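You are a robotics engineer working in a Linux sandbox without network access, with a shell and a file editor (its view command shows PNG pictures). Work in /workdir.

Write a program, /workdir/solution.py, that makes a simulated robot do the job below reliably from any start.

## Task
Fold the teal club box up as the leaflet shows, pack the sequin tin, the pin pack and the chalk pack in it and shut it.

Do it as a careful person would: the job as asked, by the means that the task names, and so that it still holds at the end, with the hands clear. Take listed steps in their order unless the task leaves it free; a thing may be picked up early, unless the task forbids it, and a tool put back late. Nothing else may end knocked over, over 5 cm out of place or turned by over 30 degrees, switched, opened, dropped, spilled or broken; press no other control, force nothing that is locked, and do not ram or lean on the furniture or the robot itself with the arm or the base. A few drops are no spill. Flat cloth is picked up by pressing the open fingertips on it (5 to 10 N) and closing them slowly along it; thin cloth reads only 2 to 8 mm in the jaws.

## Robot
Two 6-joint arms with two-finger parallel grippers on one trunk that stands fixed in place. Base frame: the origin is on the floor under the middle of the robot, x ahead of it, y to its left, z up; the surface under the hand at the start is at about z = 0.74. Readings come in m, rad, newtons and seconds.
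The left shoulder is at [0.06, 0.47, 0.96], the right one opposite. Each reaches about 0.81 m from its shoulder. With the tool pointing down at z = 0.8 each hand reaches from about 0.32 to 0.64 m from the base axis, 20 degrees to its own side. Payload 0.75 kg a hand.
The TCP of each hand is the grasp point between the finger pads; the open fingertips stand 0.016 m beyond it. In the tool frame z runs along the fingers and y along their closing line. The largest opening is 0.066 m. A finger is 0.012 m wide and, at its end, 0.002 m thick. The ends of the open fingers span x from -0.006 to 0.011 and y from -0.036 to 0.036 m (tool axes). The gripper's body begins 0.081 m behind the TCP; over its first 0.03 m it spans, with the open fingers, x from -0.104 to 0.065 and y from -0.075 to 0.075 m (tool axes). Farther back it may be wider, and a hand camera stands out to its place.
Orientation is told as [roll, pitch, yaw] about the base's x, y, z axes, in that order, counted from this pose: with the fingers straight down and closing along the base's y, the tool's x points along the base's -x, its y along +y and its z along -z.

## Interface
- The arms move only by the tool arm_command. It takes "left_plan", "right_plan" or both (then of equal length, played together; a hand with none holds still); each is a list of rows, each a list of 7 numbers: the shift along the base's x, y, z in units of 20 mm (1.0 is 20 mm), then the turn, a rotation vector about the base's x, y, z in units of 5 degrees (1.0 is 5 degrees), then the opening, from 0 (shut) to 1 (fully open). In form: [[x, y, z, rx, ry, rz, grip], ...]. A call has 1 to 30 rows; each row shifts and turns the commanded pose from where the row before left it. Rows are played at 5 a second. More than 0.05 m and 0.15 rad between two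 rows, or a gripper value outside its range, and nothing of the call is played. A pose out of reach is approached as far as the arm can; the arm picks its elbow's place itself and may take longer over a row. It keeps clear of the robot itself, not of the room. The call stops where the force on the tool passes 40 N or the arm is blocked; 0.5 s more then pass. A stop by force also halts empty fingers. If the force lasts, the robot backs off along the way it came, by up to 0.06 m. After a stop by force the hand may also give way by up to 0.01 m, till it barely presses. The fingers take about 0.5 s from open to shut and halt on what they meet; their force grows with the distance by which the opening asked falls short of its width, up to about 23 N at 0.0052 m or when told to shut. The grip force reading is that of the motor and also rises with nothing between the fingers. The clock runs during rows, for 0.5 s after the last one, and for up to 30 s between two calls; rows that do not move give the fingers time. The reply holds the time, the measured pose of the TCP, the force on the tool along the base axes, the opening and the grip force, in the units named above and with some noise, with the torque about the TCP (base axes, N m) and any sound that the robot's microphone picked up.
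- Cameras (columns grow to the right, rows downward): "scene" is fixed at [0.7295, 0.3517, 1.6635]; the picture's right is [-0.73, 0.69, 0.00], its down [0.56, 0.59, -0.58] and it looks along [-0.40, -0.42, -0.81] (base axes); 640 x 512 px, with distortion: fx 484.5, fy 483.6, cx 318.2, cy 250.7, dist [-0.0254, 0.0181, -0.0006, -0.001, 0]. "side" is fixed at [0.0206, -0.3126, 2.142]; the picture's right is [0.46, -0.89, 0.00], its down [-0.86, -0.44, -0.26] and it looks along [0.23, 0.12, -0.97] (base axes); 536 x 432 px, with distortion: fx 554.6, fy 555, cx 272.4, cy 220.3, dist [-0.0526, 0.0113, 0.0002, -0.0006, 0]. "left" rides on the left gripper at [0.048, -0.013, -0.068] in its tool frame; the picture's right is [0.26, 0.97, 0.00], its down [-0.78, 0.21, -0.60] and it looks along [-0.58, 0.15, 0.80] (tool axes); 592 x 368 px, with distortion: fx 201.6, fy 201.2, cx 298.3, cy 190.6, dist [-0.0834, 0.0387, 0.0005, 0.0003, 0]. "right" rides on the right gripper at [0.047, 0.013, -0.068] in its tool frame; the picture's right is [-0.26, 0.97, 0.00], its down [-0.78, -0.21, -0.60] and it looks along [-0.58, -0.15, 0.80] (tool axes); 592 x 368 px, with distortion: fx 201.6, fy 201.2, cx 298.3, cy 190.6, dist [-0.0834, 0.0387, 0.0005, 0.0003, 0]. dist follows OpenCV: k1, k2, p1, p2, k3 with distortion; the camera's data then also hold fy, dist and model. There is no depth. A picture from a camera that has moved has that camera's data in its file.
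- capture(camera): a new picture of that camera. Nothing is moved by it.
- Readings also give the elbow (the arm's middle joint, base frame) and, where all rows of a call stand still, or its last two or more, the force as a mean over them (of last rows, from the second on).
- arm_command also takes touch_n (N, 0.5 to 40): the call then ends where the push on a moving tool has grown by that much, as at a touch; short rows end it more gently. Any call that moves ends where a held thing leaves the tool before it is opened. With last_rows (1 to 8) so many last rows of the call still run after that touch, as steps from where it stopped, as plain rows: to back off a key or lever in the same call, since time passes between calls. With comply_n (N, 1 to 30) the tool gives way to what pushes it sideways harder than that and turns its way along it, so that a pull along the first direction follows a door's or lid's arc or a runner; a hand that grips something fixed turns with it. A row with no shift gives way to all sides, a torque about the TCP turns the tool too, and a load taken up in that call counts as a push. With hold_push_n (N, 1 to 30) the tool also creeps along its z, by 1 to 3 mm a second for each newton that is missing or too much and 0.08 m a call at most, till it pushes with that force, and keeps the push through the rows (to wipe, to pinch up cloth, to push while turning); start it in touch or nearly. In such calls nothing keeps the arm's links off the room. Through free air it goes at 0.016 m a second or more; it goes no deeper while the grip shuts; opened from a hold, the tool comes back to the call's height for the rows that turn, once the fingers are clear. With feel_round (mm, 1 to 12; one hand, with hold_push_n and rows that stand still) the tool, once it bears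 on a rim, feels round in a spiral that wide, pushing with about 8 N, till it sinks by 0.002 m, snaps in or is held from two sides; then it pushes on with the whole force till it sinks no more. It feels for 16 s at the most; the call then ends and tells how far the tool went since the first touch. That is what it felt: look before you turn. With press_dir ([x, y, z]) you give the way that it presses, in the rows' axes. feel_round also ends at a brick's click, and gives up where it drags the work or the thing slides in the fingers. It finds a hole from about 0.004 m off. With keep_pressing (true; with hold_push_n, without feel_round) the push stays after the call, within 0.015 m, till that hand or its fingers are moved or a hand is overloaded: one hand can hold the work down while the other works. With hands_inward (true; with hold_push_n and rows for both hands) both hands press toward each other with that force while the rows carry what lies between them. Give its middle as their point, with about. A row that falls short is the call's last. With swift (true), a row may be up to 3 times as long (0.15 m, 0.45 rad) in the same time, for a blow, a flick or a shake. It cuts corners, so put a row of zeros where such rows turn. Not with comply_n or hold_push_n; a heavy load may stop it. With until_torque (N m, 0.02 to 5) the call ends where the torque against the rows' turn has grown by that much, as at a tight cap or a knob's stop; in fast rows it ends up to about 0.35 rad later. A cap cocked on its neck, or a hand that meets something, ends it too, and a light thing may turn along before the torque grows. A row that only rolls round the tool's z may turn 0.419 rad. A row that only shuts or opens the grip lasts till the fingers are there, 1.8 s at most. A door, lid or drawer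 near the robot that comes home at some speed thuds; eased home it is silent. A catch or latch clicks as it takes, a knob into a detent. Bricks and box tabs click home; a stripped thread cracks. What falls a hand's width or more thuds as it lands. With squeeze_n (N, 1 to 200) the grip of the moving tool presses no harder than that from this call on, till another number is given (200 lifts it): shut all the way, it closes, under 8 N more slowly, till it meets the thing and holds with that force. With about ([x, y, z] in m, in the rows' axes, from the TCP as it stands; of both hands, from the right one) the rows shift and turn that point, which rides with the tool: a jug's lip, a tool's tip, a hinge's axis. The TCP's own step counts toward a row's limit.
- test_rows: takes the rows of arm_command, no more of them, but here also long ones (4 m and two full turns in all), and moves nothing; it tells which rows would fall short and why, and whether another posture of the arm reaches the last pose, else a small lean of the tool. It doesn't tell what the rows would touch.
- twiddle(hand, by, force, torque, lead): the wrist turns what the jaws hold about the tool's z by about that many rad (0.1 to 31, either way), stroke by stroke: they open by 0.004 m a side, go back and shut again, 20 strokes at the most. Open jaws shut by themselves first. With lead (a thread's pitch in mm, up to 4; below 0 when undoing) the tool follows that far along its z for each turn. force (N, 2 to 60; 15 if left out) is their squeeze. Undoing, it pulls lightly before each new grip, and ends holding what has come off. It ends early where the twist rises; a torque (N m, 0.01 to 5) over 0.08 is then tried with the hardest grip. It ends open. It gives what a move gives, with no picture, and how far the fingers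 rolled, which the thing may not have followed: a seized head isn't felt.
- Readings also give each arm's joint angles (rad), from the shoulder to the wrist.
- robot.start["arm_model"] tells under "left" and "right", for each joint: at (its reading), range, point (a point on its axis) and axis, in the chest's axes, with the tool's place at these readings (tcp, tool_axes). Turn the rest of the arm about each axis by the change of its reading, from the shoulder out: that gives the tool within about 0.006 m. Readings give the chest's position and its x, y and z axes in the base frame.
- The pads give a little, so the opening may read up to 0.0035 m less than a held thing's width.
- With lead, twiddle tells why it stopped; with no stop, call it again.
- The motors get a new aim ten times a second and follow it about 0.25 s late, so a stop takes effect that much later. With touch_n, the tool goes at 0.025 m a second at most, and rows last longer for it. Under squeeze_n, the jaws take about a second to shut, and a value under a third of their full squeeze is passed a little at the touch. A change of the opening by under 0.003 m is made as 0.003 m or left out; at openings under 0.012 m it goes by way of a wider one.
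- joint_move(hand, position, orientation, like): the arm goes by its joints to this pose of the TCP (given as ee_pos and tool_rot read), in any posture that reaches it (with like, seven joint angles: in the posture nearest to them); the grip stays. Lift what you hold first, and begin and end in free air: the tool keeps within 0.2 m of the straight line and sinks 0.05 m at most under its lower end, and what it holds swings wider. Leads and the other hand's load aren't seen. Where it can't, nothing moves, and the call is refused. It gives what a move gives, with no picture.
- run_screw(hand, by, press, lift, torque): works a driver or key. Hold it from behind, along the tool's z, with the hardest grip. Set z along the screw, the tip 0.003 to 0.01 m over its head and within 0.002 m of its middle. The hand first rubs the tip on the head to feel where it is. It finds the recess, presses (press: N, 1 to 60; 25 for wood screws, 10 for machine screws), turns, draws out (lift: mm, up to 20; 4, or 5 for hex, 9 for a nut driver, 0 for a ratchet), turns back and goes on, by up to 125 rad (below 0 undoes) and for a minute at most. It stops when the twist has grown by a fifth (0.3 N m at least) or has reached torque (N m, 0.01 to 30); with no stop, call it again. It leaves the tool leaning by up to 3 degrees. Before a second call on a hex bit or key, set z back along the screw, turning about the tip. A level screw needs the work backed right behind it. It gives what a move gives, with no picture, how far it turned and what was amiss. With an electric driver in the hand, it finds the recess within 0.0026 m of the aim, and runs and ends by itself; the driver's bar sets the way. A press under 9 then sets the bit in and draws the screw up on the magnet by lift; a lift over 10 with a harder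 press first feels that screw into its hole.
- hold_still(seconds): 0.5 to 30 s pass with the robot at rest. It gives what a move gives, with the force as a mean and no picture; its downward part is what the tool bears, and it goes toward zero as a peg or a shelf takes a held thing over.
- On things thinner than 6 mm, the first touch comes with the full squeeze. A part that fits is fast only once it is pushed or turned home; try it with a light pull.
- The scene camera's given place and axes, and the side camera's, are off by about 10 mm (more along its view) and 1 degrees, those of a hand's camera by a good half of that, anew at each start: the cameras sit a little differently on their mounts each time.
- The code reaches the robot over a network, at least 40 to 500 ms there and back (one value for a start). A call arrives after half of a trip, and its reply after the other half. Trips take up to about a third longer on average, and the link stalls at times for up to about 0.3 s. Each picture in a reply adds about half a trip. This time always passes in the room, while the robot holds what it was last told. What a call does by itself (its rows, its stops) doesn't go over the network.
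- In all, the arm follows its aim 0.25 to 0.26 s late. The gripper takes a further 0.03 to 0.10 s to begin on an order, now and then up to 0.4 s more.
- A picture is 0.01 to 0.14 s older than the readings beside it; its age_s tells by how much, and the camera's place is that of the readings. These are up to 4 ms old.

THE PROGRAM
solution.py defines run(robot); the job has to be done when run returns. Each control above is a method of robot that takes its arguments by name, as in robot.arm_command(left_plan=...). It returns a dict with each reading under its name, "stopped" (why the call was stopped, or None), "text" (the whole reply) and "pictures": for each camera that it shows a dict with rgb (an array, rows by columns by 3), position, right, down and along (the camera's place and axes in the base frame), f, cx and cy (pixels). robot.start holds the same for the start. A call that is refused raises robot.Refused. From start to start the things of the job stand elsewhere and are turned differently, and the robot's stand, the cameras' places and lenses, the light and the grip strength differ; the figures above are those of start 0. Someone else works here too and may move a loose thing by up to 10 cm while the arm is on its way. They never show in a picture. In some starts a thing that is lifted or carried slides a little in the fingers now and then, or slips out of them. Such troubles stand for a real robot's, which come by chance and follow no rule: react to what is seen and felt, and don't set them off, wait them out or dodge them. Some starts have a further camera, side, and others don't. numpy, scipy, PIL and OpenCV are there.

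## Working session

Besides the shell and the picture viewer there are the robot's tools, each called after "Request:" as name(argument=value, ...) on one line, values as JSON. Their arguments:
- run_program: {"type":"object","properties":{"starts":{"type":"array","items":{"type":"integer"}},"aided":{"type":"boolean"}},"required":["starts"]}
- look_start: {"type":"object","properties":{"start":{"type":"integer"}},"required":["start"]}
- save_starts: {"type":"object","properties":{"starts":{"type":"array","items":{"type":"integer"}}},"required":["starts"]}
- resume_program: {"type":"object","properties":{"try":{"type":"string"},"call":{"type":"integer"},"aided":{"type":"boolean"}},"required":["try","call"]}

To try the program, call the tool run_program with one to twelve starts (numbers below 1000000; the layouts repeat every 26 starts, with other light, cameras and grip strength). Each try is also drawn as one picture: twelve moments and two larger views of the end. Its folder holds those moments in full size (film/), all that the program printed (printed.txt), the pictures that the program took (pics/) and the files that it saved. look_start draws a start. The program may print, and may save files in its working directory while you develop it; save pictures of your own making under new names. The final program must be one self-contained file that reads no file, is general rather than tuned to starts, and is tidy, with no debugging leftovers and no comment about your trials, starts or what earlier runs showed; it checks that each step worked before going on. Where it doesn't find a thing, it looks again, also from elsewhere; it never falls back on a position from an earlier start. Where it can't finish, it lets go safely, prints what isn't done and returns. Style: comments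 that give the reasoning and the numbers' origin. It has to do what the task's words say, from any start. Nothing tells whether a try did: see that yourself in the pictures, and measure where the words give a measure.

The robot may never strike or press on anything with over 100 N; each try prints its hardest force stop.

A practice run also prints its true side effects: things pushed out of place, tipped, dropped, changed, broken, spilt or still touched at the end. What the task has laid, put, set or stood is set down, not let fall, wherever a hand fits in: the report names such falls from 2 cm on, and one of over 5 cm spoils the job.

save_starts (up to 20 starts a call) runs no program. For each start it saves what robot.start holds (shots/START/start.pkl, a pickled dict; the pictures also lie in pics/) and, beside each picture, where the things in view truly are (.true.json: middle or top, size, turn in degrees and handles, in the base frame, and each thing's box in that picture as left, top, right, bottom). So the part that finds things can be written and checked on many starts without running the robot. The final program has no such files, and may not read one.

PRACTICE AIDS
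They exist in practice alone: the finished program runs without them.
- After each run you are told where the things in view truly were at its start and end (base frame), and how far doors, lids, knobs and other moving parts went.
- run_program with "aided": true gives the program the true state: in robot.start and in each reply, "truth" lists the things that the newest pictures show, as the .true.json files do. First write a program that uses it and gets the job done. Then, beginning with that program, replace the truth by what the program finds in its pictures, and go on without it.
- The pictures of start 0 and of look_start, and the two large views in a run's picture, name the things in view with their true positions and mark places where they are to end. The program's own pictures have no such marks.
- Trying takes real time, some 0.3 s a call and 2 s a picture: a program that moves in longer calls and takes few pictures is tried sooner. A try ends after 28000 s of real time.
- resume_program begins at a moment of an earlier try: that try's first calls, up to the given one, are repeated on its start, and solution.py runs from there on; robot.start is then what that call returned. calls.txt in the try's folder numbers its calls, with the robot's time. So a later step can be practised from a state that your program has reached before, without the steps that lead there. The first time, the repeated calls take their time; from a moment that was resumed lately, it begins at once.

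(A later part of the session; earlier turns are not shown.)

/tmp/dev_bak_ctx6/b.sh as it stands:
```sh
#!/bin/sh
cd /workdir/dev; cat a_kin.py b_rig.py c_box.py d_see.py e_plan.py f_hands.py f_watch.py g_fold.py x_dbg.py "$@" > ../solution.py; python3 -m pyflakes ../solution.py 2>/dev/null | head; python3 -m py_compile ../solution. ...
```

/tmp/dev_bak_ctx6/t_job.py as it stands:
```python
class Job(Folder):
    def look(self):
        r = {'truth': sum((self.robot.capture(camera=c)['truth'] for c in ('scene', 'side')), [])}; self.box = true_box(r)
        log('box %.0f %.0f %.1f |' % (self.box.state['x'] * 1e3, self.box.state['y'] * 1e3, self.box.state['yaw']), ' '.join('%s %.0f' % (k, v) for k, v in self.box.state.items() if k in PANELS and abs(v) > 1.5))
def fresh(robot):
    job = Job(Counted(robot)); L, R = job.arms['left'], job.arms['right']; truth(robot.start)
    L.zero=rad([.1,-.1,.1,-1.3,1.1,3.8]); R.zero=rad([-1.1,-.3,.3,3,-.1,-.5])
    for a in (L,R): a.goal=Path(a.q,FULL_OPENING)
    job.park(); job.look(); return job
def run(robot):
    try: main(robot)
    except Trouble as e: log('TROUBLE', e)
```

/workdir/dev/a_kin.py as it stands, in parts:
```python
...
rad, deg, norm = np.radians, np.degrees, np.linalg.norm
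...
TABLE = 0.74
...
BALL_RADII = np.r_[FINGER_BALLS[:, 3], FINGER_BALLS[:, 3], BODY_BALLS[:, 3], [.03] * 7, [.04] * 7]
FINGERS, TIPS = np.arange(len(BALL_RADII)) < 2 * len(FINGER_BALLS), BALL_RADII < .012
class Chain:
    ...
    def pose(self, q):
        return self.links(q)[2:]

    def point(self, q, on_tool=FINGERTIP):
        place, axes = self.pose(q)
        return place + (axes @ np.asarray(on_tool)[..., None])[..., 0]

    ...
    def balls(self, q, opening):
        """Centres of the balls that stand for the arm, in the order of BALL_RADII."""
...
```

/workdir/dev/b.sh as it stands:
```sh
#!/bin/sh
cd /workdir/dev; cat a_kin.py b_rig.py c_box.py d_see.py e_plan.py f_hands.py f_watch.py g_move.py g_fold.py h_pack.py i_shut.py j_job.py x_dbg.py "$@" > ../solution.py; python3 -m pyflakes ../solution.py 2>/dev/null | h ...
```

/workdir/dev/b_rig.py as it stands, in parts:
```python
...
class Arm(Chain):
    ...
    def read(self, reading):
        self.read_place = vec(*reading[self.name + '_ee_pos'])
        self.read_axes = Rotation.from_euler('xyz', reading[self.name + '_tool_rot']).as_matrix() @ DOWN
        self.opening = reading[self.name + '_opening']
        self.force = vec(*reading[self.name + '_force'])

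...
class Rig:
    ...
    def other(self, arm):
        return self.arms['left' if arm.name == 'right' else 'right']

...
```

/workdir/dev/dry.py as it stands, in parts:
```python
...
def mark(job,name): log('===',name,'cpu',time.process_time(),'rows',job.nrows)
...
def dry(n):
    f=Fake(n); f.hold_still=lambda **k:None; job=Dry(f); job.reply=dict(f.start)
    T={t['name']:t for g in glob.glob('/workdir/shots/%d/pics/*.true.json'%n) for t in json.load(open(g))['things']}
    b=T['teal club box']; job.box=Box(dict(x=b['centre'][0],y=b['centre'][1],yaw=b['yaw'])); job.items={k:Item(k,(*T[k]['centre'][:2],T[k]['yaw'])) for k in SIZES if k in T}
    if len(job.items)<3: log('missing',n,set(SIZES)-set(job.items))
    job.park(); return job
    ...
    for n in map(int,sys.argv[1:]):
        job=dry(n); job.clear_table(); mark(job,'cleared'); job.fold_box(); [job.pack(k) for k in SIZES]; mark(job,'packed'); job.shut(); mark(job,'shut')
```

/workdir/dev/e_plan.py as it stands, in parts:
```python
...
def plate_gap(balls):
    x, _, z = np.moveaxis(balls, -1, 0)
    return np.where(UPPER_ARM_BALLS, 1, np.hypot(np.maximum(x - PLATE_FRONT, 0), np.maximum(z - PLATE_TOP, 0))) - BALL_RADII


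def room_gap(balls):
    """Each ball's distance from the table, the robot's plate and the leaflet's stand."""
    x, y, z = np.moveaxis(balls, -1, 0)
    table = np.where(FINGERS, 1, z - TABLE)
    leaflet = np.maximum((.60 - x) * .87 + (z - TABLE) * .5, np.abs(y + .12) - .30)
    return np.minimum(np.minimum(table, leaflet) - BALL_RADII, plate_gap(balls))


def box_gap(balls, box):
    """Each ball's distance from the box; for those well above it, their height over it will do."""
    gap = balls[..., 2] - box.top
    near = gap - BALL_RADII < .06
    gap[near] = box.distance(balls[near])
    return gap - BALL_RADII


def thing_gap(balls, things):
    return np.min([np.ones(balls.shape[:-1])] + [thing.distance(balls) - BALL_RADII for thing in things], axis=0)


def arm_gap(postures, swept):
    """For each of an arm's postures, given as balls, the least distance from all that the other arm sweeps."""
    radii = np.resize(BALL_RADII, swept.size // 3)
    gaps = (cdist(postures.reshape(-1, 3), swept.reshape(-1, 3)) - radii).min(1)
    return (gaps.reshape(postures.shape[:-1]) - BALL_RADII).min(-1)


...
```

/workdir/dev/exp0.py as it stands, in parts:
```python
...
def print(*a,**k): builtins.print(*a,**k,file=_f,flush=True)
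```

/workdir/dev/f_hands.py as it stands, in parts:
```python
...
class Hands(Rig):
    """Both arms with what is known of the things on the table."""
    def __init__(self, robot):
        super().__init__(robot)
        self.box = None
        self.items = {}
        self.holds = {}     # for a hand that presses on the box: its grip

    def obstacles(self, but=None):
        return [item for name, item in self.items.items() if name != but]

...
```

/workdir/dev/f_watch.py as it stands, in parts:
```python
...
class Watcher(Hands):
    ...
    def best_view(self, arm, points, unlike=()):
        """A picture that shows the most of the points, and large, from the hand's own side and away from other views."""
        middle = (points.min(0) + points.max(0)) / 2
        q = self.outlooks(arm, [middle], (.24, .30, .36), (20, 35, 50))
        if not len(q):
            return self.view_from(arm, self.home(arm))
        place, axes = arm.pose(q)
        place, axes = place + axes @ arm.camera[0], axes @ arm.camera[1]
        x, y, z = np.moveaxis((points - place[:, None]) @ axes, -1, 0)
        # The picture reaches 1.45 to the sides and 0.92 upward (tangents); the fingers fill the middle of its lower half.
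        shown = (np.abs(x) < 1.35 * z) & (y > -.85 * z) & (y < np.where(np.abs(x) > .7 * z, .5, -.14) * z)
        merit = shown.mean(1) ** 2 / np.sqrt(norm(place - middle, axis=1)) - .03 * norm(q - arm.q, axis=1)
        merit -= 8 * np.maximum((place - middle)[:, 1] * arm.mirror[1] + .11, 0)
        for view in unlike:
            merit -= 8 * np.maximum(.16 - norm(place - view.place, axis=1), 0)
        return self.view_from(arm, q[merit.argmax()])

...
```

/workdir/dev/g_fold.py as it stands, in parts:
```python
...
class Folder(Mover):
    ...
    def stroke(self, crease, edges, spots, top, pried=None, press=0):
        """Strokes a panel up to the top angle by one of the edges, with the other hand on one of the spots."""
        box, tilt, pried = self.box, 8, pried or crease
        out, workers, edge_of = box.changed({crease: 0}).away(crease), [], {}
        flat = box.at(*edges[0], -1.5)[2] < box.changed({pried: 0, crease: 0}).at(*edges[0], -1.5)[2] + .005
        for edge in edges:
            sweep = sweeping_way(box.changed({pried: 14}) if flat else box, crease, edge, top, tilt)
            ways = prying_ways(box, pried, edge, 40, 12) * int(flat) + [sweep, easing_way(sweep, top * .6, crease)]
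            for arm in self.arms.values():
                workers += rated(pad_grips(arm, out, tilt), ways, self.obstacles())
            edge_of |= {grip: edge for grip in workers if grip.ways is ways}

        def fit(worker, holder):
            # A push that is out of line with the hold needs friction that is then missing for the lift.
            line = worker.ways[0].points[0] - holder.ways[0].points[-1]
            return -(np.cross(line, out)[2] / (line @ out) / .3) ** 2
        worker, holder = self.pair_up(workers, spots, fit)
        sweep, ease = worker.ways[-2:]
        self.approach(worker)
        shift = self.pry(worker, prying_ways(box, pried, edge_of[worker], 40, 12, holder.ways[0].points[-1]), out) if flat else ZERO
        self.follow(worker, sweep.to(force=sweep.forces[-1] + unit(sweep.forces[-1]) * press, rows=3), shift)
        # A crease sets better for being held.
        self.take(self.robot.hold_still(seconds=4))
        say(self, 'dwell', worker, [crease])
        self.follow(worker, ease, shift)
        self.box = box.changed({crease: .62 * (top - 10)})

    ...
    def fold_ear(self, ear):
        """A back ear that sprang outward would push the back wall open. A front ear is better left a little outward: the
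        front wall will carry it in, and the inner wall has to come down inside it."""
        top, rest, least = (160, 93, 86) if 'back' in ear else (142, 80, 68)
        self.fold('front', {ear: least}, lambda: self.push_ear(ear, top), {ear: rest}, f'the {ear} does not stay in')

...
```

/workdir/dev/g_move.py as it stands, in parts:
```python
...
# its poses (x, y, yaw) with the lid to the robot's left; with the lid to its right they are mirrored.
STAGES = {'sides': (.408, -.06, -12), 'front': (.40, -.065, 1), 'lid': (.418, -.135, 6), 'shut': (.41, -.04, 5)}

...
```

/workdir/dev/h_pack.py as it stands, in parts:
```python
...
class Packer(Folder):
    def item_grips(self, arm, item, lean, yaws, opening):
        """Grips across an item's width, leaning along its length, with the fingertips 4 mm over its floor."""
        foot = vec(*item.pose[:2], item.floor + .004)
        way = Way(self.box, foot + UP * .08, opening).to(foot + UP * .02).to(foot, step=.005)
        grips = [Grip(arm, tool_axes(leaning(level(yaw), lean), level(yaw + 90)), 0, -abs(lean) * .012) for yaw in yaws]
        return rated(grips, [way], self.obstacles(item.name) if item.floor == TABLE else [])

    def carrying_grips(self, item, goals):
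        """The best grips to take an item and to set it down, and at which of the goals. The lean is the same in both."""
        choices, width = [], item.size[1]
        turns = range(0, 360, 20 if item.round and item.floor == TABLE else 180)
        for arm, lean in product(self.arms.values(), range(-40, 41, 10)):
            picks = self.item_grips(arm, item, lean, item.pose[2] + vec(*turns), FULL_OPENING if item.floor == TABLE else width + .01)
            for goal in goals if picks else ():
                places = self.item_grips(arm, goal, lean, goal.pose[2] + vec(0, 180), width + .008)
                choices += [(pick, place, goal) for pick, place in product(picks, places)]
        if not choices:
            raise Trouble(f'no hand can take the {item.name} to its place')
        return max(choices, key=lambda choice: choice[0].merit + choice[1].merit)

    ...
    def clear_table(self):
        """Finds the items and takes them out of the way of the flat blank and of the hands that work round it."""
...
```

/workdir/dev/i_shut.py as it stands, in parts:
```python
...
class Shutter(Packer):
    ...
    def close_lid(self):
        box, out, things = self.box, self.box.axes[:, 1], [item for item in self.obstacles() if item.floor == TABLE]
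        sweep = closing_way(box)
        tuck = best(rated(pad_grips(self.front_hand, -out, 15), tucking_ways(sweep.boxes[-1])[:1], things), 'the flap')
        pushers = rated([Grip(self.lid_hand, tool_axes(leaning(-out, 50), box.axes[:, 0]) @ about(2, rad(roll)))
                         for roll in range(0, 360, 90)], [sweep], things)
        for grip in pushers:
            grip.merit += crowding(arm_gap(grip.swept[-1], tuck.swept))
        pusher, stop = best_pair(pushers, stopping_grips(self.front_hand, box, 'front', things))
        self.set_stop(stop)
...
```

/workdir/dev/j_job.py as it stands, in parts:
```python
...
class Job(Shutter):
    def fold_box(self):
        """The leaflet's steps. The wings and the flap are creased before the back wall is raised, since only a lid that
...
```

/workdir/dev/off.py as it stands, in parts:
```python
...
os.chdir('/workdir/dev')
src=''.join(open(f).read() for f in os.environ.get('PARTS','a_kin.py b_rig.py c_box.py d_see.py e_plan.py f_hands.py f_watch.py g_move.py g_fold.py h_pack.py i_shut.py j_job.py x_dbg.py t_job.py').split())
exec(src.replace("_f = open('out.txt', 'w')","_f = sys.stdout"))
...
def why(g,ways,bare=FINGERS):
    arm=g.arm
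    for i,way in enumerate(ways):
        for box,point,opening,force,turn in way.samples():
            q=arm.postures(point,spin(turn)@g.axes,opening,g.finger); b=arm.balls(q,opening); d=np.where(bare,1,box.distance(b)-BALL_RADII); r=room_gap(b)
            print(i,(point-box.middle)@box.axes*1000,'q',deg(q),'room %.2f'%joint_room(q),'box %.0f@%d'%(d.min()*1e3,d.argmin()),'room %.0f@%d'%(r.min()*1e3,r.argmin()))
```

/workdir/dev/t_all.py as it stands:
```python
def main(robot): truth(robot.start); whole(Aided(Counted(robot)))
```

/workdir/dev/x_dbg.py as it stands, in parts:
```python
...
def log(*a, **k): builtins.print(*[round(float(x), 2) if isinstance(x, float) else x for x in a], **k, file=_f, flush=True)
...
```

View /tmp/m.jpg

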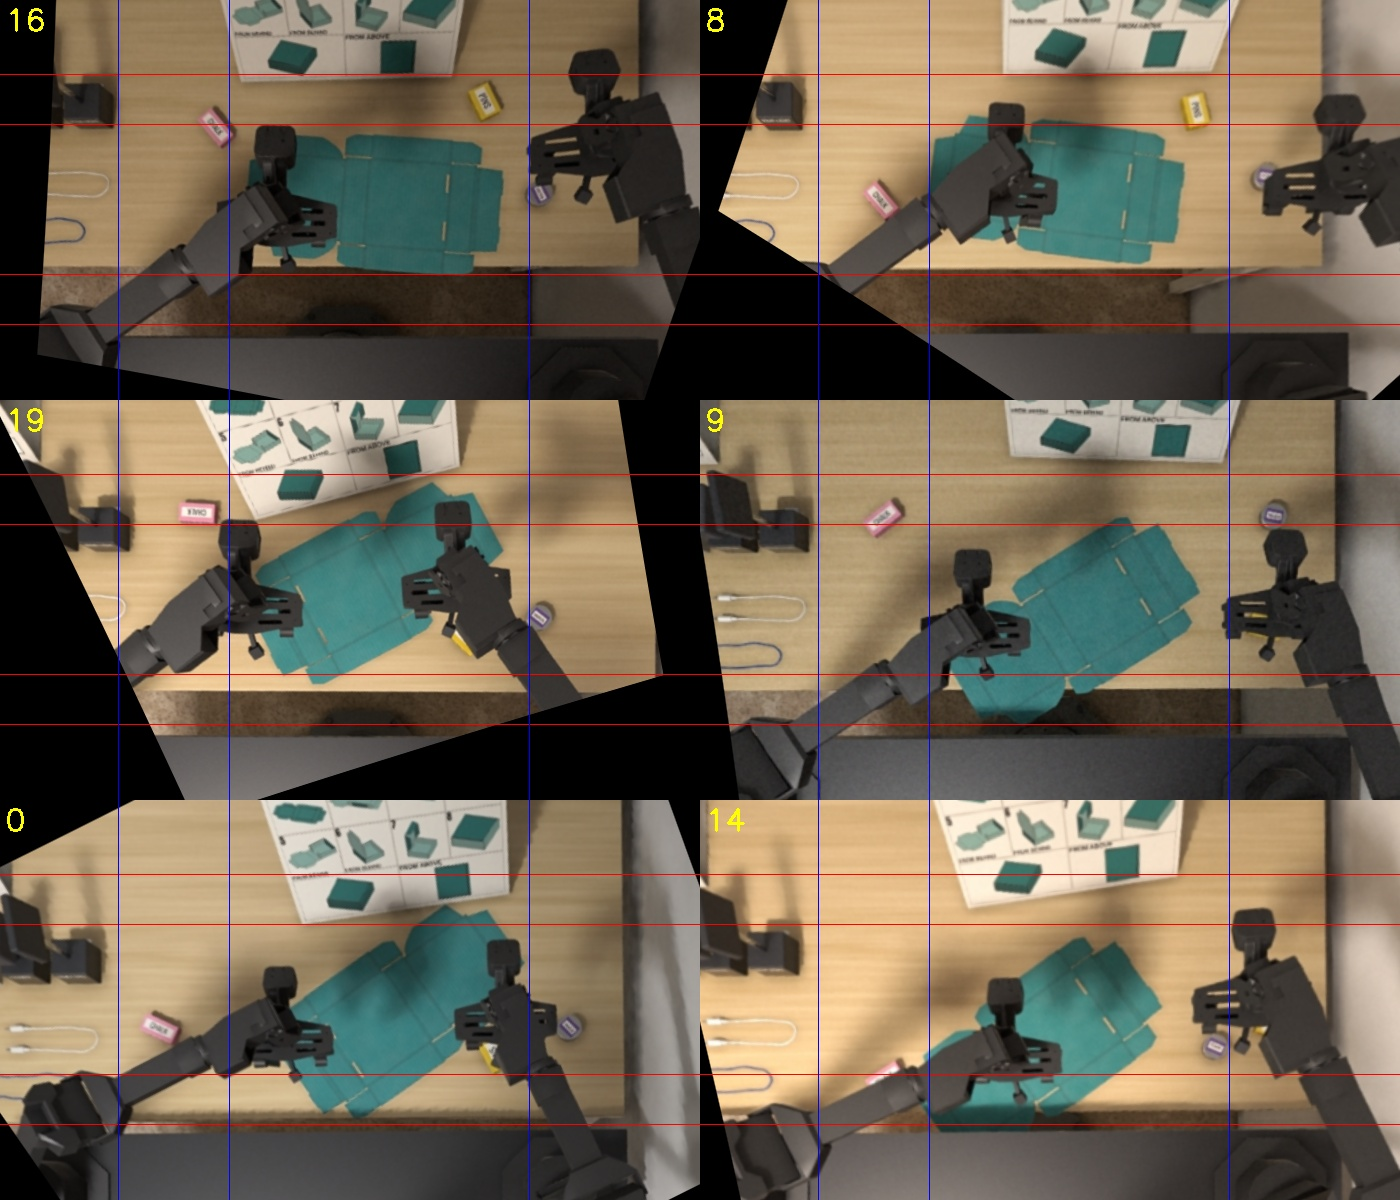

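```bash
cd /workdir/dev; python3 - <<'E'
def sub(f,a,b):
    s=open(f).read(); assert a in s,(f,a); open(f,'w').write(s.replace(a,b))
sub('g_fold.py',"else (142, 80, 68)","else (144, 80, 68)")
s=open('e_plan.py').read()
a=s.index('def room_gap('); b=s.index('def box_gap(')
s=s[:a]+'''def bench_gap(balls):
    """Each ball's distance from the table, which the fingers may touch, and from the robot's plate."""
    return np.minimum(np.where(FINGERS, 1, balls[..., 2] - TABLE - BALL_RADII), plate_gap(balls))


class Room:
    """The bounds of the work place: the leaflet's leaning stand ahead, a wall to the right, and other people's things to
    the far left. They are drawn tight, so they are waived over any spot where an item has been seen lying free."""

    def __init__(self):
        self.free_spots = []

    def distance(self, points):
        x, y, z = np.moveaxis(points, -1, 0)
        leaflet = np.maximum((.60 - x) * .87 + (z - TABLE) * .5, np.abs(y + .12) - .30)
        least = np.min([leaflet, y + .62, np.max([.54 - x, .41 - y, z - .95], axis=0)], axis=0)
        for spot in self.free_spots:
            least = np.maximum(least, .095 - norm(points[..., :2] - spot, axis=-1))
        return least


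'''+s[b:]
open('e_plan.py','w').write(s.replace('room_gap(','bench_gap('))
sub('f_hands.py',"room_gap(","bench_gap(")
sub('f_hands.py',"        self.items = {}\n","        self.room, self.items = Room(), {}\n")
sub('f_hands.py',"return [item for name, item in self.items.items() if name != but]","return [self.room] + [item for name, item in self.items.items() if name != but and item.floor == TABLE]")
sub('h_pack.py',"self.obstacles(item.name) if item.floor == TABLE else [])","self.obstacles(item.name))")
sub('h_pack.py',"        choices, width = [], item.size[1]\n","        choices, width = [], item.size[1]\n        self.room.free_spots.append(item.pose[:2])\n")
sub('i_shut.py',"[item for item in self.obstacles() if item.floor == TABLE]","self.obstacles()")
sub('f_watch.py',"merit = shown.mean(1) ** 2 / np.sqrt(norm(place - middle, axis=1)) - .03 * norm(q - arm.q, axis=1)",
"distance = norm(place - middle, axis=1)\n        merit = shown.mean(1) * np.sqrt((place - middle)[:, 2]) / distance - .03 * norm(q - arm.q, axis=1)")
sub('off.py',"r=room_gap(b)","r=bench_gap(b)")
sub('dry.py',"job=dry(n); job.clear_table();","log('START',n); job=dry(n)\n        try: job.clear_table();")
sub('dry.py',"mark(job,'shut')\n","mark(job,'shut')\n        except (Trouble,KeyError) as e: log('TROUBLE',repr(e))\n")
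E
(timeout 570 python3 dry.py $(seq 0 12) > /tmp/d0.txt 2>&1 &); V=1 timeout 570 python3 dry.py $(seq 13 25) > /tmp/d1.txt 2>&1; sleep 8; cat /tmp/d0.txt /tmp/d1.txt | awk '/^START/{printf "\n%s:",$2} /SETBACK|TROUBLE|tight|missing|Error/{printf " [%s]",$0} /^slide/{printf " s%.1f",$4} /^sight/{printf " %s%s%d",substr($2,1,1),substr($3,1,1),$NF} /=== shut/{printf " rows %d",$NF}' | cut -c1-260; echo;  grep ^view /tmp/d1.txt | sed -n '1,4p;15,16p;33,44p'
```

```text
0: lc0 lc0 s1.9 rs10 rs10 rp20 rp20 lc0 lc0 rows 3994
1: lc0 lc0 s2.0 rs0 rs0 rp10 rp10 lc0 lc0 [SETBACK no hand can take the chalk pack to its place] lc0 lc0 [SETBACK no hand can take the chalk pack to its place] lc0 lc0 [SETBACK no hand can take the chalk pack to its place] lc0 lc0 [SETBACK no hand can take the
2: lc0 lc0 s2.0 rs0 rs0 rp10 rp10 lc0 lc0 [SETBACK no hand can take the chalk pack to its place] lc0 lc0 [SETBACK no hand can take the chalk pack to its place] lc0 lc0 [SETBACK no hand can take the chalk pack to its place] lc0 lc0 [SETBACK no hand can take the
3: lc0 lc0 s2.0 rs0 rs0 rp10 rp10 lc0 lc0 [SETBACK no hand can take the chalk pack to its place] lc0 lc0 [SETBACK no hand can take the chalk pack to its place] lc0 lc0 [SETBACK no hand can take the chalk pack to its place] lc0 lc0 [SETBACK no hand can take the
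4: lc0 lc0 s1.6 rs10 rs10 rp20 rp20 lc0 lc0 rows 3990
5: lc0 lc0 s2.0 rs0 rs0 rp10 rp10 lc0 lc0 [SETBACK no hand can take the chalk pack to its place] lc0 lc0 [SETBACK no hand can take the chalk pack to its place] lc0 lc0 [SETBACK no hand can take the chalk pack to its place] lc0 lc0 [SETBACK no hand can take the
6: lc0 lc0 s1.9 [tight route right -0.93 6.07] [SETBACK the right arm has no free way] [tight route right -0.93 6.07] [SETBACK the right arm has no free way] [tight route right -0.93 6.07] [SETBACK the right arm has no free way] [tight route right -0.93 6.07] 
7: lc0 lc0 s2.0 rs0 rs0 rp10 rp10 lc0 lc0 [SETBACK no hand can take the chalk pack to its place] lc0 lc0 [SETBACK no hand can take the chalk pack to its place] lc0 lc0 [SETBACK no hand can take the chalk pack to its place] lc0 lc0 [SETBACK no hand can take the
8: lc0 lc0 s2.0 rs0 rs0 rp20 rp20 lc0 lc0 [SETBACK no hand can take the chalk pack to its place] lc0 lc0 [SETBACK no hand can take the chalk pack to its place] lc0 lc0 [SETBACK no hand can take the chalk pack to its place] lc0 lc0 [SETBACK no hand can take the
9: s2.0 rs0 rs0 rp10 rp10 lc10 lc10 [SETBACK no hand can take the chalk pack to its place] lc0 lc0 [SETBACK no hand can take the chalk pack to its place] lc0 lc0 [SETBACK no hand can take the chalk pack to its place] lc0 lc0 [SETBACK no hand can take the chalk
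10: lc0 lc0 s2.0 rs0 rs0 rp0 rp0 lc0 lc0 [SETBACK no hand can take the chalk pack to its place] lc0 lc0 [SETBACK no hand can take the chalk pack to its place] lc0 lc0 [SETBACK no hand can take the chalk pack to its place] lc0 lc0 [SETBACK no hand can take the 
11: lc0 lc0 s2.0 rs0 rs0 rp10 rp10 lc0 lc0 [SETBACK no hand can take the chalk pack to its place] lc0 lc0 [SETBACK no hand can take the chalk pack to its place] lc0 lc0 [SETBACK no hand can take the chalk pack to its place] lc0 lc0 [SETBACK no hand can take th
12: lc0 lc0 s1.9 rs0 rs0 rp10 rp10 lc0 lc0 [SETBACK no hand can take the chalk pack to its place] lc0 lc0 [SETBACK no hand can take the chalk pack to its place] lc0 lc0 [SETBACK no hand can take the chalk pack to its place] lc0 lc0 [SETBACK no hand can take th
13: lc0 lc0 s2.0 rs0 rs0 rp10 rp10 lc0 lc0 [SETBACK no hand can take the chalk pack to its place] lc0 lc0 [SETBACK no hand can take the chalk pack to its place] lc0 lc0 [SETBACK no hand can take the chalk pack to its place] lc0 lc0 [SETBACK no hand can take th
14: lc0 lc0 s1.8 rs0 rs0 rp10 rp10 lc0 lc0 [SETBACK no hand can take the chalk pack to its place] lc0 lc0 [SETBACK no hand can take the chalk pack to its place] lc0 lc0 [SETBACK no hand can take the chalk pack to its place] lc0 lc0 [SETBACK no hand can take th
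15: lc0 lc0 s1.8 rs0 rs0 rp10 rp10 lc0 lc0 [SETBACK no hand can take the chalk pack to its place] lc0 lc0 [SETBACK no hand can take the chalk pack to its place] lc0 lc0 [SETBACK no hand can take the chalk pack to its place] lc0 lc0 [SETBACK no hand can take th
16: lc10 lc10 s2.0 rs0 rs0 rp20 rp20 lc0 lc0 [SETBACK no hand can take the chalk pack to its place] lc0 lc0 [SETBACK no hand can take the chalk pack to its place] lc0 lc0 [SETBACK no hand can take the chalk pack to its place] lc0 lc0 [SETBACK no hand can take 
17: lc0 lc0 s2.0 rs0 rs0 rp20 rp20 lc0 lc0 [SETBACK no hand can take the chalk pack to its place] lc0 lc0 [SETBACK no hand can take the chalk pack to its place] lc0 lc0 [SETBACK no hand can take the chalk pack to its place] lc0 lc0 [SETBACK no hand can take th
18: lc0 lc0 s2.0 rs0 rs0 rp20 rp20 lc0 lc0 [SETBACK no hand can take the chalk pack to its place] lc0 lc0 [SETBACK no hand can take the chalk pack to its place] lc0 lc0 [SETBACK no hand can take the chalk pack to its place] lc0 lc0 [SETBACK no hand can take th
19: rp0 rp0 s2.0 rs10 rs10 rp20 rp20 lc10 lc10 rows 4000
20: lc0 lc0 s2.0 rs0 rs0 rp10 rp10 lc0 lc0 [SETBACK no hand can take the chalk pack to its place] lc0 lc0 [SETBACK no hand can take the chalk pack to its place] lc0 lc0 [SETBACK no hand can take the chalk pack to its place] lc0 lc0 [SETBACK no hand can take th
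21: lc0 lc0 s2.0 rs0 rs0 rp10 rp10 lc0 lc0 [SETBACK no hand can take the chalk pack to its place] lc0 lc0 [SETBACK no hand can take the chalk pack to its place] lc0 lc0 [SETBACK no hand can take the chalk pack to its place] lc0 lc0 [SETBACK no hand can take th
22: lc0 lc0 s2.0 rs0 rs0 rp10 rp10 lc0 lc0 [SETBACK no hand can take the chalk pack to its place] lc0 lc0 [SETBACK no hand can take the chalk pack to its place] lc0 lc0 [SETBACK no hand can take the chalk pack to its place] lc0 lc0 [SETBACK no hand can take th
23: lc0 lc0 s2.0 rs0 rs0 rp10 rp10 lc0 lc0 [SETBACK no hand can take the chalk pack to its place] lc0 lc0 [SETBACK no hand can take the chalk pack to its place] lc0 lc0 [SETBACK no hand can take the chalk pack to its place] lc0 lc0 [SETBACK no hand can take th
24: lc0 lc0 s2.0 rs10 rs10 rp20 rp20 lc0 lc0 rows 3985
25: lc0 lc0 s2.0 rs0 rs0 rp10 rp10 lc0 lc0 [SETBACK no hand can take the chalk pack to its place] lc0 lc0 [SETBACK no hand can take the chalk pack to its place] lc0 lc0 [SETBACK no hand can take the chalk pack to its place] lc0 lc0 [SETBACK no hand can take th

view left [-152.6  431.1   86.8] [ -0.   0. -10.] [-4.5  8.9  0. ]
view left [-152.6  431.1  166.8] [ -0.   0. -10.] [-4.5  8.9  0. ]
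view left [-229.8  204.4  231.4] [ 4.8 -2.7 -8.4] [-7.2  4.2 -5.5]
view right [-229.8  -71.4  231.4] [ 4.8  2.7 -8.4] [-7.2 -4.2 -5.5]
view left [ -3.8 240.6 269.7] [-2.9 -5.5 -7.8] [-9.6  1.6  2.4]
view right [-242.7  -69.4  255.4] [ 4.8  2.7 -8.4] [-7.2 -4.2 -5.5]
view left [-89.1 215.8 336.1] [ 0.  -4.8 -8.8] [-9.9  1.4 -0.8]
view right [-181.8  -36.4  385.3] [ 2.3  2.7 -9.3] [-9.6 -0.8 -2.6]
view right [  38.4 -487.7   86.2] [ -0.   0. -10.] [ 5.6 -8.3 -0. ]
view right [  38.4 -487.7  166.2] [ -0.   0. -10.] [ 5.6 -8.3 -0. ]
view left [-89.1 215.8 336.1] [ 0.  -4.8 -8.8] [-9.9  1.4 -0.8]
view right [-181.8  -36.4  385.3] [ 2.3  2.7 -9.3] [-9.6 -0.8 -2.6]
view right [ 208.9 -399.    93.9] [ 1.4  1.  -9.8] [8.  5.8 1.7]
view right [ 208.9 -399.   173.9] [ 1.4  1.  -9.8] [8.  5.8 1.7]
view left [-89.1 215.8 336.1] [ 0.  -4.8 -8.8] [-9.9  1.4 -0.8]
view right [ -3.  -56.3 428.7] [ 2.9  3.3 -9. ] [ 9.6 -1.   2.7]
view left [-95.6 357.8  86.8] [ -0.   0. -10.] [-10.  -0.   0.]
view left [-95.6 357.8 166.8] [ -0.   0. -10.] [-10.  -0.   0.]
```

```bash
cd /workdir/dev; sed -i "s/'shut': (.41, -.04, 5)/'shut': (.40, -.005, 3)/" g_move.py; python3 dry.py 12 0 | grep -v ^box | awk '/=== back/{p=1} /START/{p=0} p'; cat > /tmp/q.py <<'E'
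__name__='x'
exec(open('/workdir/dev/dry.py').read())
job=dry(6); job.clear_table(); print({k:i.pose for k,i in job.items.items()})
old=Hands.route
def route(self,arm,goal,opening):
    try: return old(self,arm,goal,opening)
    except Trouble:
        import traceback; traceback.print_stack(limit=5)
        for q in (arm.goal.q[-1],goal):
            b=arm.balls(q,opening); o=self.other(arm); print(deg(q),arm.point(q)*1e3,[(round(g.min()*1e3),g.argmin()) for g in (bench_gap(b),thing_gap(b,[self.room]),thing_gap(b,self.obstacles()),box_gap(b,self.box))],arm_gap(b,o.balls(o.q,o.opening)))
        sys.exit()
Hands.route=route
job.fold_box()
E
python3 /tmp/q.py 2>&1 | tail -14 | cut -c1-200
```

```text
=== back cpu 18.87 rows 2879
sight right sequin tin [ 287. -431.    0.] tilt 10.0
sight right sequin tin [360.9  15.    3. ] tilt 10.0
sight right pin pack [ 585. -394.   94.] tilt 10.0
sight right pin pack [431.6  22.7   3. ] tilt 10.0
sight left chalk pack [420. 340.   0.] tilt 20.0
sight left chalk pack [401.5 -33.    3. ] tilt 20.0
=== packed cpu 19.88 rows 3526
pair 4 8 1.96 left 0.96 1.0 124.49
=== shut cpu 20.16 rows 3904
=== back cpu 38.51 rows 2930
sight right sequin tin [ 389. -507.   45.] tilt 0.0
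sight right sequin tin [ 360.9  -15.  -183. ] tilt 0.0
sight right pin pack [ 337. -359.   28.] tilt 10.0
sight right pin pack [ 431.6  -22.7 -183. ] tilt 10.0
sight left chalk pack [400. 330.   0.] tilt 0.0
sight left chalk pack [ 401.5   33.  -183. ] tilt 0.0
=== packed cpu 39.58 rows 3592
pair 4 8 1.96 right 0.96 1.0 124.49
=== shut cpu 39.86 rows 3984
pair 2 291 1.14 right 1.0 0.14 53.29
box 400 -65 1.0 | front 89 top 82 inner 98 rs 88 rfe 80 rbe 93 ls 88 lfe 80 lbe 93
=== front cpu 9.69 rows 1962
box 418 -135 6.0 | front 89 top 82 inner 98 rs 88 rfe 80 rbe 93 ls 88 lfe 80 lbe 93
pair 10 1243 0.62 left 1.0 -0.01 35.89
box 418 -135 6.0 | front 89 top 82 inner 98 flap 64 rs 88 rfe 80 rbe 93 ls 88 lfe 80 lbe 93
pair 5 1027 0.6 left 0.78 0.8 29.3
box 418 -135 6.0 | front 89 top 82 inner 98 flap 64 rs 88 rfe 80 rbe 93 rw 87 ls 88 lfe 80 lbe 93
pair 10 2051 -0.53 left 0.81 0.3 16.17
box 418 -135 6.0 | front 89 top 82 inner 98 flap 64 rs 88 rfe 80 rbe 93 rw 87 ls 88 lfe 80 lbe 93 lw 87
=== wings cpu 17.22 rows 2719
pair 3 207 1.31 left 0.69 0.62 52.52
box 418 -135 6.0 | front 89 top 82 inner 98 back 33 lid 18 flap 64 rs 88 rfe 80 rbe 93 rw 87 ls 88 lfe 80 lbe 93 lw 87
=== back cpu 18.22 rows 2894
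```

```bash
cd /workdir/dev; sed -i 's/^job.fold_box()/job.fold_box(); [job.pack(k) for k in SIZES]/' /tmp/q.py; python3 /tmp/q.py 2>&1 | tail -12 | cut -c1-200; ./b.sh t_job.py t_all.py
```

```text
box 418 -135 6.0 | front 89 top 82 inner 98 back 33 lid 18 flap 64 rs 88 rfe 80 rbe 93 rw 87 ls 88 lfe 80 lbe 93 lw 87
=== back cpu 19.67 rows 2894
box 400 -5 3.0 | front 89 top 82 inner 98 back 33 lid 18 flap 64 rs 88 rfe 80 rbe 93 rw 87 ls 88 lfe 80 lbe 93 lw 87
tight route right -0.93 6.07
  File "<string>", line 1623, in step
  File "<string>", line 1538, in carry
  File "<string>", line 952, in approach
  File "<string>", line 937, in go
  File "/tmp/q.py", line 8, in route
    import traceback; traceback.print_stack(limit=5)
[65.1 12.7 73.5 -5.6 73.6 58.9] [ 285.4  -26.6 1057.6] [(180, np.int64(39)), (110, np.int64(39)), (110, np.int64(39)), (75, np.int64(37))] 0.1529782886624958
[-21.    1.8 137.8 -18.6  55.1 142.7] [ 244.  -599.   826.3] [(39, np.int64(8)), (8, np.int64(18)), (8, np.int64(18)), (76, np.int64(21))] 0.6448051895641814
```

Request:
run_program(starts=[23,0,9], aided=true)

```text
start 23: the program ran to its end; ended at 1203 s after 500 calls; force stops 0; side effects: none; picture: runs/061_start23/film.png
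truly, at the start (base frame, m): teal club box middle [0.392, -0.147, 0.741], turned -6.0 degrees; sequin tin middle [0.557, -0.383, 0.75], turned -59.0 degrees; teal club box inside top [0.392, -0.145, 0.743], turned -6.0 degrees; pin pack middle [0.311, -0.419, 0.75], turned -86.0 degrees; chalk pack middle [0.303, 0.243, 0.749], turned -34.0 degrees; teal club box left lid wing middle [0.313, 0.071, 0.741], turned to 0.0 degrees (shut 90.0, open 0.0); teal club box left back ear middle [0.293, -0.031, 0.741], turned to 0.0 degrees (shut 90.0, open 0.0); teal club box lid middle [0.413, 0.058, 0.741], turned to 0.0 degrees (shut 90.0, open 0.0); teal club box back wall middle [0.403, -0.042, 0.741], turned to -0.0 degrees (shut 90.0, open 0.0); teal club box inner wall middle [0.376, -0.306, 0.741], turned to 0.0 degrees (shut 90.0, open 0.0); teal club box left side middle [0.282, -0.136, 0.741], turned to 0.0 degrees (shut 90.0, open 0.0); teal club box lid flap middle [0.423, 0.154, 0.741], turned to 0.0 degrees (shut 90.0, open 0.0); teal club box wall top middle [0.378, -0.28, 0.741], turned to -0.0 degrees (shut 90.0, open 0.0); teal club box front wall middle [0.381, -0.252, 0.741], turned to -0.0 degrees (shut 90.0, open 0.0); teal club box right front ear middle [0.491, -0.265, 0.741], turned to -0.0 degrees (shut 90.0, open 0.0); teal club box right lid wing middle [0.513, 0.051, 0.741], turned to 0.0 degrees (shut 90.0, open 0.0)
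truly, at the end (base frame, m): teal club box inside top [0.406, -0.016, 0.743], turned 2.0 degrees; teal club box wall top middle [0.408, -0.096, 0.79], turned to 80.5 degrees (shut 90.0, open 0.0); teal club box inner wall middle [0.408, -0.092, 0.767], turned to 98.5 degrees (shut 90.0, open 0.0); teal club box front wall middle [0.408, -0.099, 0.766], turned to 89.5 degrees (shut 90.0, open 0.0); teal club box back wall middle [0.403, 0.065, 0.766], turned to 87.8 degrees (shut 90.0, open 0.0); teal club box lid middle [0.405, -0.011, 0.786], turned to 94.6 degrees (shut 90.0, open 0.0); teal club box lid flap middle [0.408, -0.088, 0.763], turned to 85.2 degrees (shut 90.0, open 0.0); teal club box right lid wing middle [0.487, -0.01, 0.768], turned to 90.5 degrees (shut 90.0, open 0.0); teal club box right side middle [0.492, -0.015, 0.766], turned to 89.7 degrees (shut 90.0, open 0.0); teal club box left lid wing middle [0.323, -0.016, 0.768], turned to 87.8 degrees (shut 90.0, open 0.0); teal club box left side middle [0.319, -0.021, 0.766], turned to 89.6 degrees (shut 90.0, open 0.0); club box leaflet middle [0.748, -0.107, 0.873], turned -90.0 degrees
truly, parts that move: teal club box left lid wing turns from 90 (shut) to 0 (open) degrees: 0 at the start, 0 to 149.1 on the way, 87.8 at the end; teal club box left back ear turns from 90 (shut) to 0 (open) degrees: 0 at the start, -36.7 to 156.5 on the way, 90.1 at the end; teal club box lid turns from 90 (shut) to 0 (open) degrees: 0 at the start, -0.2 to 94.6 on the way, 94.6 at the end; teal club box back wall turns from 90 (shut) to 0 (open) degrees: -0 at the start, -1 to 90.6 on the way, 87.8 at the end; teal club box inner wall turns from 90 (shut) to 0 (open) degrees: 0 at the start, -0.4 to 108.7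 on the way, 98.5 at the end; teal club box left side turns from 90 (shut) to 0 (open) degrees: 0 at the start, 0 to 148.9 on the way, 89.6 at the end; teal club box lid flap turns from 90 (shut) to 0 (open) degrees: 0 at the start, 0 to 118.4 on the way, 85.2 at the end; teal club box wall top turns from 90 (shut) to 0 (open) degrees: -0 at the start, -0 to 97.7 on the way, 80.5 at the end

start 0: the program ran to its end; ended at 1214 s after 451 calls; force stops 5, the hardest at 48 N; side effects: none; picture: runs/061_start0/film.png
truly, at the start (base frame, m): teal club box middle [0.395, -0.118, 0.741], turned -145.0 degrees; sequin tin middle [0.389, -0.507, 0.75], turned 45.0 degrees; teal club box inside top [0.395, -0.119, 0.743], turned -145.0 degrees; pin pack middle [0.337, -0.359, 0.75], turned 28.0 degrees; chalk pack middle [0.395, 0.308, 0.749], turned -115.0 degrees; teal club box inner wall middle [0.303, 0.014, 0.741], turned to 0.0 degrees (shut 90.0, open 0.0); teal club box wall top middle [0.319, -0.008, 0.741], turned to -0.0 degrees (shut 90.0, open 0.0); teal club box front wall middle [0.334, -0.031, 0.741], turned to -0.0 degrees (shut 90.0, open 0.0); teal club box right front ear middle [0.242, -0.092, 0.741], turned to -0.0 degrees (shut 90.0, open 0.0); teal club box left front ear middle [0.424, 0.033, 0.741], turned to -0.0 degrees (shut 90.0, open 0.0); teal club box right side middle [0.304, -0.181, 0.741], turned to 0.0 degrees (shut 90.0, open 0.0); teal club box left side middle [0.485, -0.055, 0.741], turned to 0.0 degrees (shut 90.0, open 0.0); teal club box right back ear middle [0.364, -0.267, 0.741], turned to 0.0 degrees (shut 90.0, open 0.0); teal club box right lid wing middle [0.431, -0.347, 0.741], turned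 to 0.0 degrees (shut 90.0, open 0.0); teal club box back wall middle [0.455, -0.205, 0.741], turned to -0.0 degrees (shut 90.0, open 0.0); teal club box left back ear middle [0.545, -0.141, 0.741], turned to 0.0 degrees (shut 90.0, open 0.0)
truly, at the end (base frame, m): teal club box middle [0.41, 0.067, 0.742], turned 177.0 degrees; sequin tin middle [0.389, -0.507, 0.75], turned 45.0 degrees; teal club box inside top [0.41, 0.065, 0.743], turned 177.0 degrees; pin pack middle [0.337, -0.359, 0.75], turned 28.0 degrees; chalk pack middle [0.406, 0.327, 0.749], turned -1.0 degrees; teal club box left lid wing middle [0.501, -0.147, 0.742], turned to 0.1 degrees (shut 90.0, open 0.0); teal club box lid middle [0.4, -0.139, 0.742], turned to -0.0 degrees (shut 90.0, open 0.0); teal club box left back ear middle [0.467, -0.015, 0.767], turned to 88.2 degrees (shut 90.0, open 0.0); teal club box back wall middle [0.405, -0.039, 0.742], turned to 0.0 degrees (shut 90.0, open 0.0); teal club box lid flap middle [0.396, -0.235, 0.742], turned to 0.1 degrees (shut 90.0, open 0.0); teal club box right back ear middle [0.346, -0.007, 0.766], turned to 92.1 degrees (shut 90.0, open 0.0); teal club box right lid wing middle [0.3, -0.138, 0.742], turned to 0.2 degrees (shut 90.0, open 0.0); teal club box left side middle [0.498, 0.063, 0.766], turned to 86.4 degrees (shut 90.0, open 0.0); club box leaflet middle [0.729, -0.17, 0.873], turned -82.0 degrees; teal club box right side middle [0.323, 0.071, 0.766], turned to 88.8 degrees (shut 90.0, open 0.0); teal club box inner wall middle [0.414, 0.16, 0.799], turned to 38.8 degrees (shut 90.0, open 0.0)
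truly, parts that move: teal club box inner wall turns from 90 (shut) to 0 (open) degrees: 0 at the start, -0.1 to 72.7 on the way, 38.8 at the end; teal club box wall top turns from 90 (shut) to 0 (open) degrees: -0 at the start, -0 to 97.8 on the way, 54.4 at the end; teal club box front wall turns from 90 (shut) to 0 (open) degrees: -0 at the start, -0 to 94.8 on the way, 48.3 at the end; teal club box right front ear turns from 90 (shut) to 0 (open) degrees: -0 at the start, -53.7 to 141 on the way, 86 at the end; teal club box left front ear turns from 90 (shut) to 0 (open) degrees: -0 at the start, -34 to 146.9 on the way, 83.9 at the end; teal club box right side turns from 90 (shut) to 0 (open) degrees: 0 at the start, 0 to 153.4 on the way, 88.8 at the end; teal club box left side turns from 90 (shut) to 0 (open) degrees: 0 at the start, 0 to 148.3 on the way, 86.4 at the end; teal club box right back ear turns from 90 (shut) to 0 (open) degrees: 0 at the start, -53.7 to 161.6 on the way, 92.1 at the end

start 9: the program ran to its end; ended at 1285 s after 538 calls; force stops 0; side effects: none; picture: runs/061_start9/film.png
truly, at the start (base frame, m): teal club box middle [0.43, -0.153, 0.741], turned 31.0 degrees; sequin tin middle [0.602, -0.491, 0.75], turned 77.0 degrees; teal club box inside top [0.429, -0.151, 0.743], turned 31.0 degrees; pin pack middle [0.386, -0.476, 0.75], turned -101.0 degrees; chalk pack middle [0.604, 0.278, 0.749], turned -52.0 degrees; teal club box lid middle [0.323, 0.024, 0.741], turned to -0.0 degrees (shut 90.0, open 0.0); teal club box right lid wing middle [0.407, 0.078, 0.741], turned to 0.0 degrees (shut 90.0, open 0.0); teal club box left front ear middle [0.392, -0.302, 0.741], turned to -0.0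 degrees (shut 90.0, open 0.0); teal club box lid flap middle [0.273, 0.105, 0.741], turned to 0.0 degrees (shut 90.0, open 0.0); teal club box back wall middle [0.375, -0.062, 0.741], turned to -0.0 degrees (shut 90.0, open 0.0); teal club box right back ear middle [0.47, -0.005, 0.741], turned to 0.0 degrees (shut 90.0, open 0.0); teal club box left lid wing middle [0.236, -0.026, 0.741], turned to 0.0 degrees (shut 90.0, open 0.0); teal club box inner wall middle [0.514, -0.289, 0.741], turned to 0.0 degrees (shut 90.0, open 0.0); teal club box left side middle [0.336, -0.21, 0.741], turned to 0.0 degrees (shut 90.0, open 0.0); teal club box wall top middle [0.5, -0.266, 0.741], turned to -0.0 degrees (shut 90.0, open 0.0); teal club box left back ear middle [0.281, -0.12, 0.741], turned to 0.0 degrees (shut 90.0, open 0.0)
truly, at the end (base frame, m): teal club box inside top [0.404, -0.004, 0.743], turned 3.0 degrees; teal club box wall top middle [0.408, -0.084, 0.79], turned to 81.4 degrees (shut 90.0, open 0.0); teal club box back wall middle [0.4, 0.077, 0.766], turned to 87.6 degrees (shut 90.0, open 0.0); teal club box inner wall middle [0.408, -0.08, 0.767], turned to 97.6 degrees (shut 90.0, open 0.0); teal club box front wall middle [0.408, -0.087, 0.766], turned to 89.5 degrees (shut 90.0, open 0.0); teal club box lid middle [0.404, 0.001, 0.786], turned to 94.9 degrees (shut 90.0, open 0.0); teal club box lid flap middle [0.408, -0.076, 0.763], turned to 84.9 degrees (shut 90.0, open 0.0); teal club box right lid wing middle [0.486, 0.003, 0.768], turned to 89.8 degrees (shut 90.0, open 0.0); teal club box right side middle [0.491, -0.001, 0.766], turned to 89.7 degrees (shut 90.0, open 0.0); teal club box left lid wing middle [0.321, -0.005, 0.768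], turned to 87.8 degrees (shut 90.0, open 0.0); teal club box left side middle [0.318, -0.01, 0.766], turned to 89.7 degrees (shut 90.0, open 0.0); club box leaflet middle [0.817, -0.188, 0.873], turned -92.0 degrees
truly, parts that move: teal club box lid turns from 90 (shut) to 0 (open) degrees: -0 at the start, -0 to 94.9 on the way, 94.9 at the end; teal club box right lid wing turns from 90 (shut) to 0 (open) degrees: 0 at the start, 0 to 154 on the way, 89.8 at the end; teal club box left front ear turns from 90 (shut) to 0 (open) degrees: -0 at the start, -37.2 to 142.9 on the way, 89.6 at the end; teal club box lid flap turns from 90 (shut) to 0 (open) degrees: 0 at the start, 0 to 116.5 on the way, 84.9 at the end; teal club box back wall turns from 90 (shut) to 0 (open) degrees: -0 at the start, -0.6 to 90.6 on the way, 87.6 at the end; teal club box right back ear turns from 90 (shut) to 0 (open) degrees: 0 at the start, -34.3 to 161.3 on the way, 90.1 at the end; teal club box left lid wing turns from 90 (shut) to 0 (open) degrees: 0 at the start, 0 to 150.7 on the way, 87.8 at the end; teal club box inner wall turns from 90 (shut) to 0 (open) degrees: 0 at the start, -0.4 to 107.6 on the way, 97.6 at the end
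```

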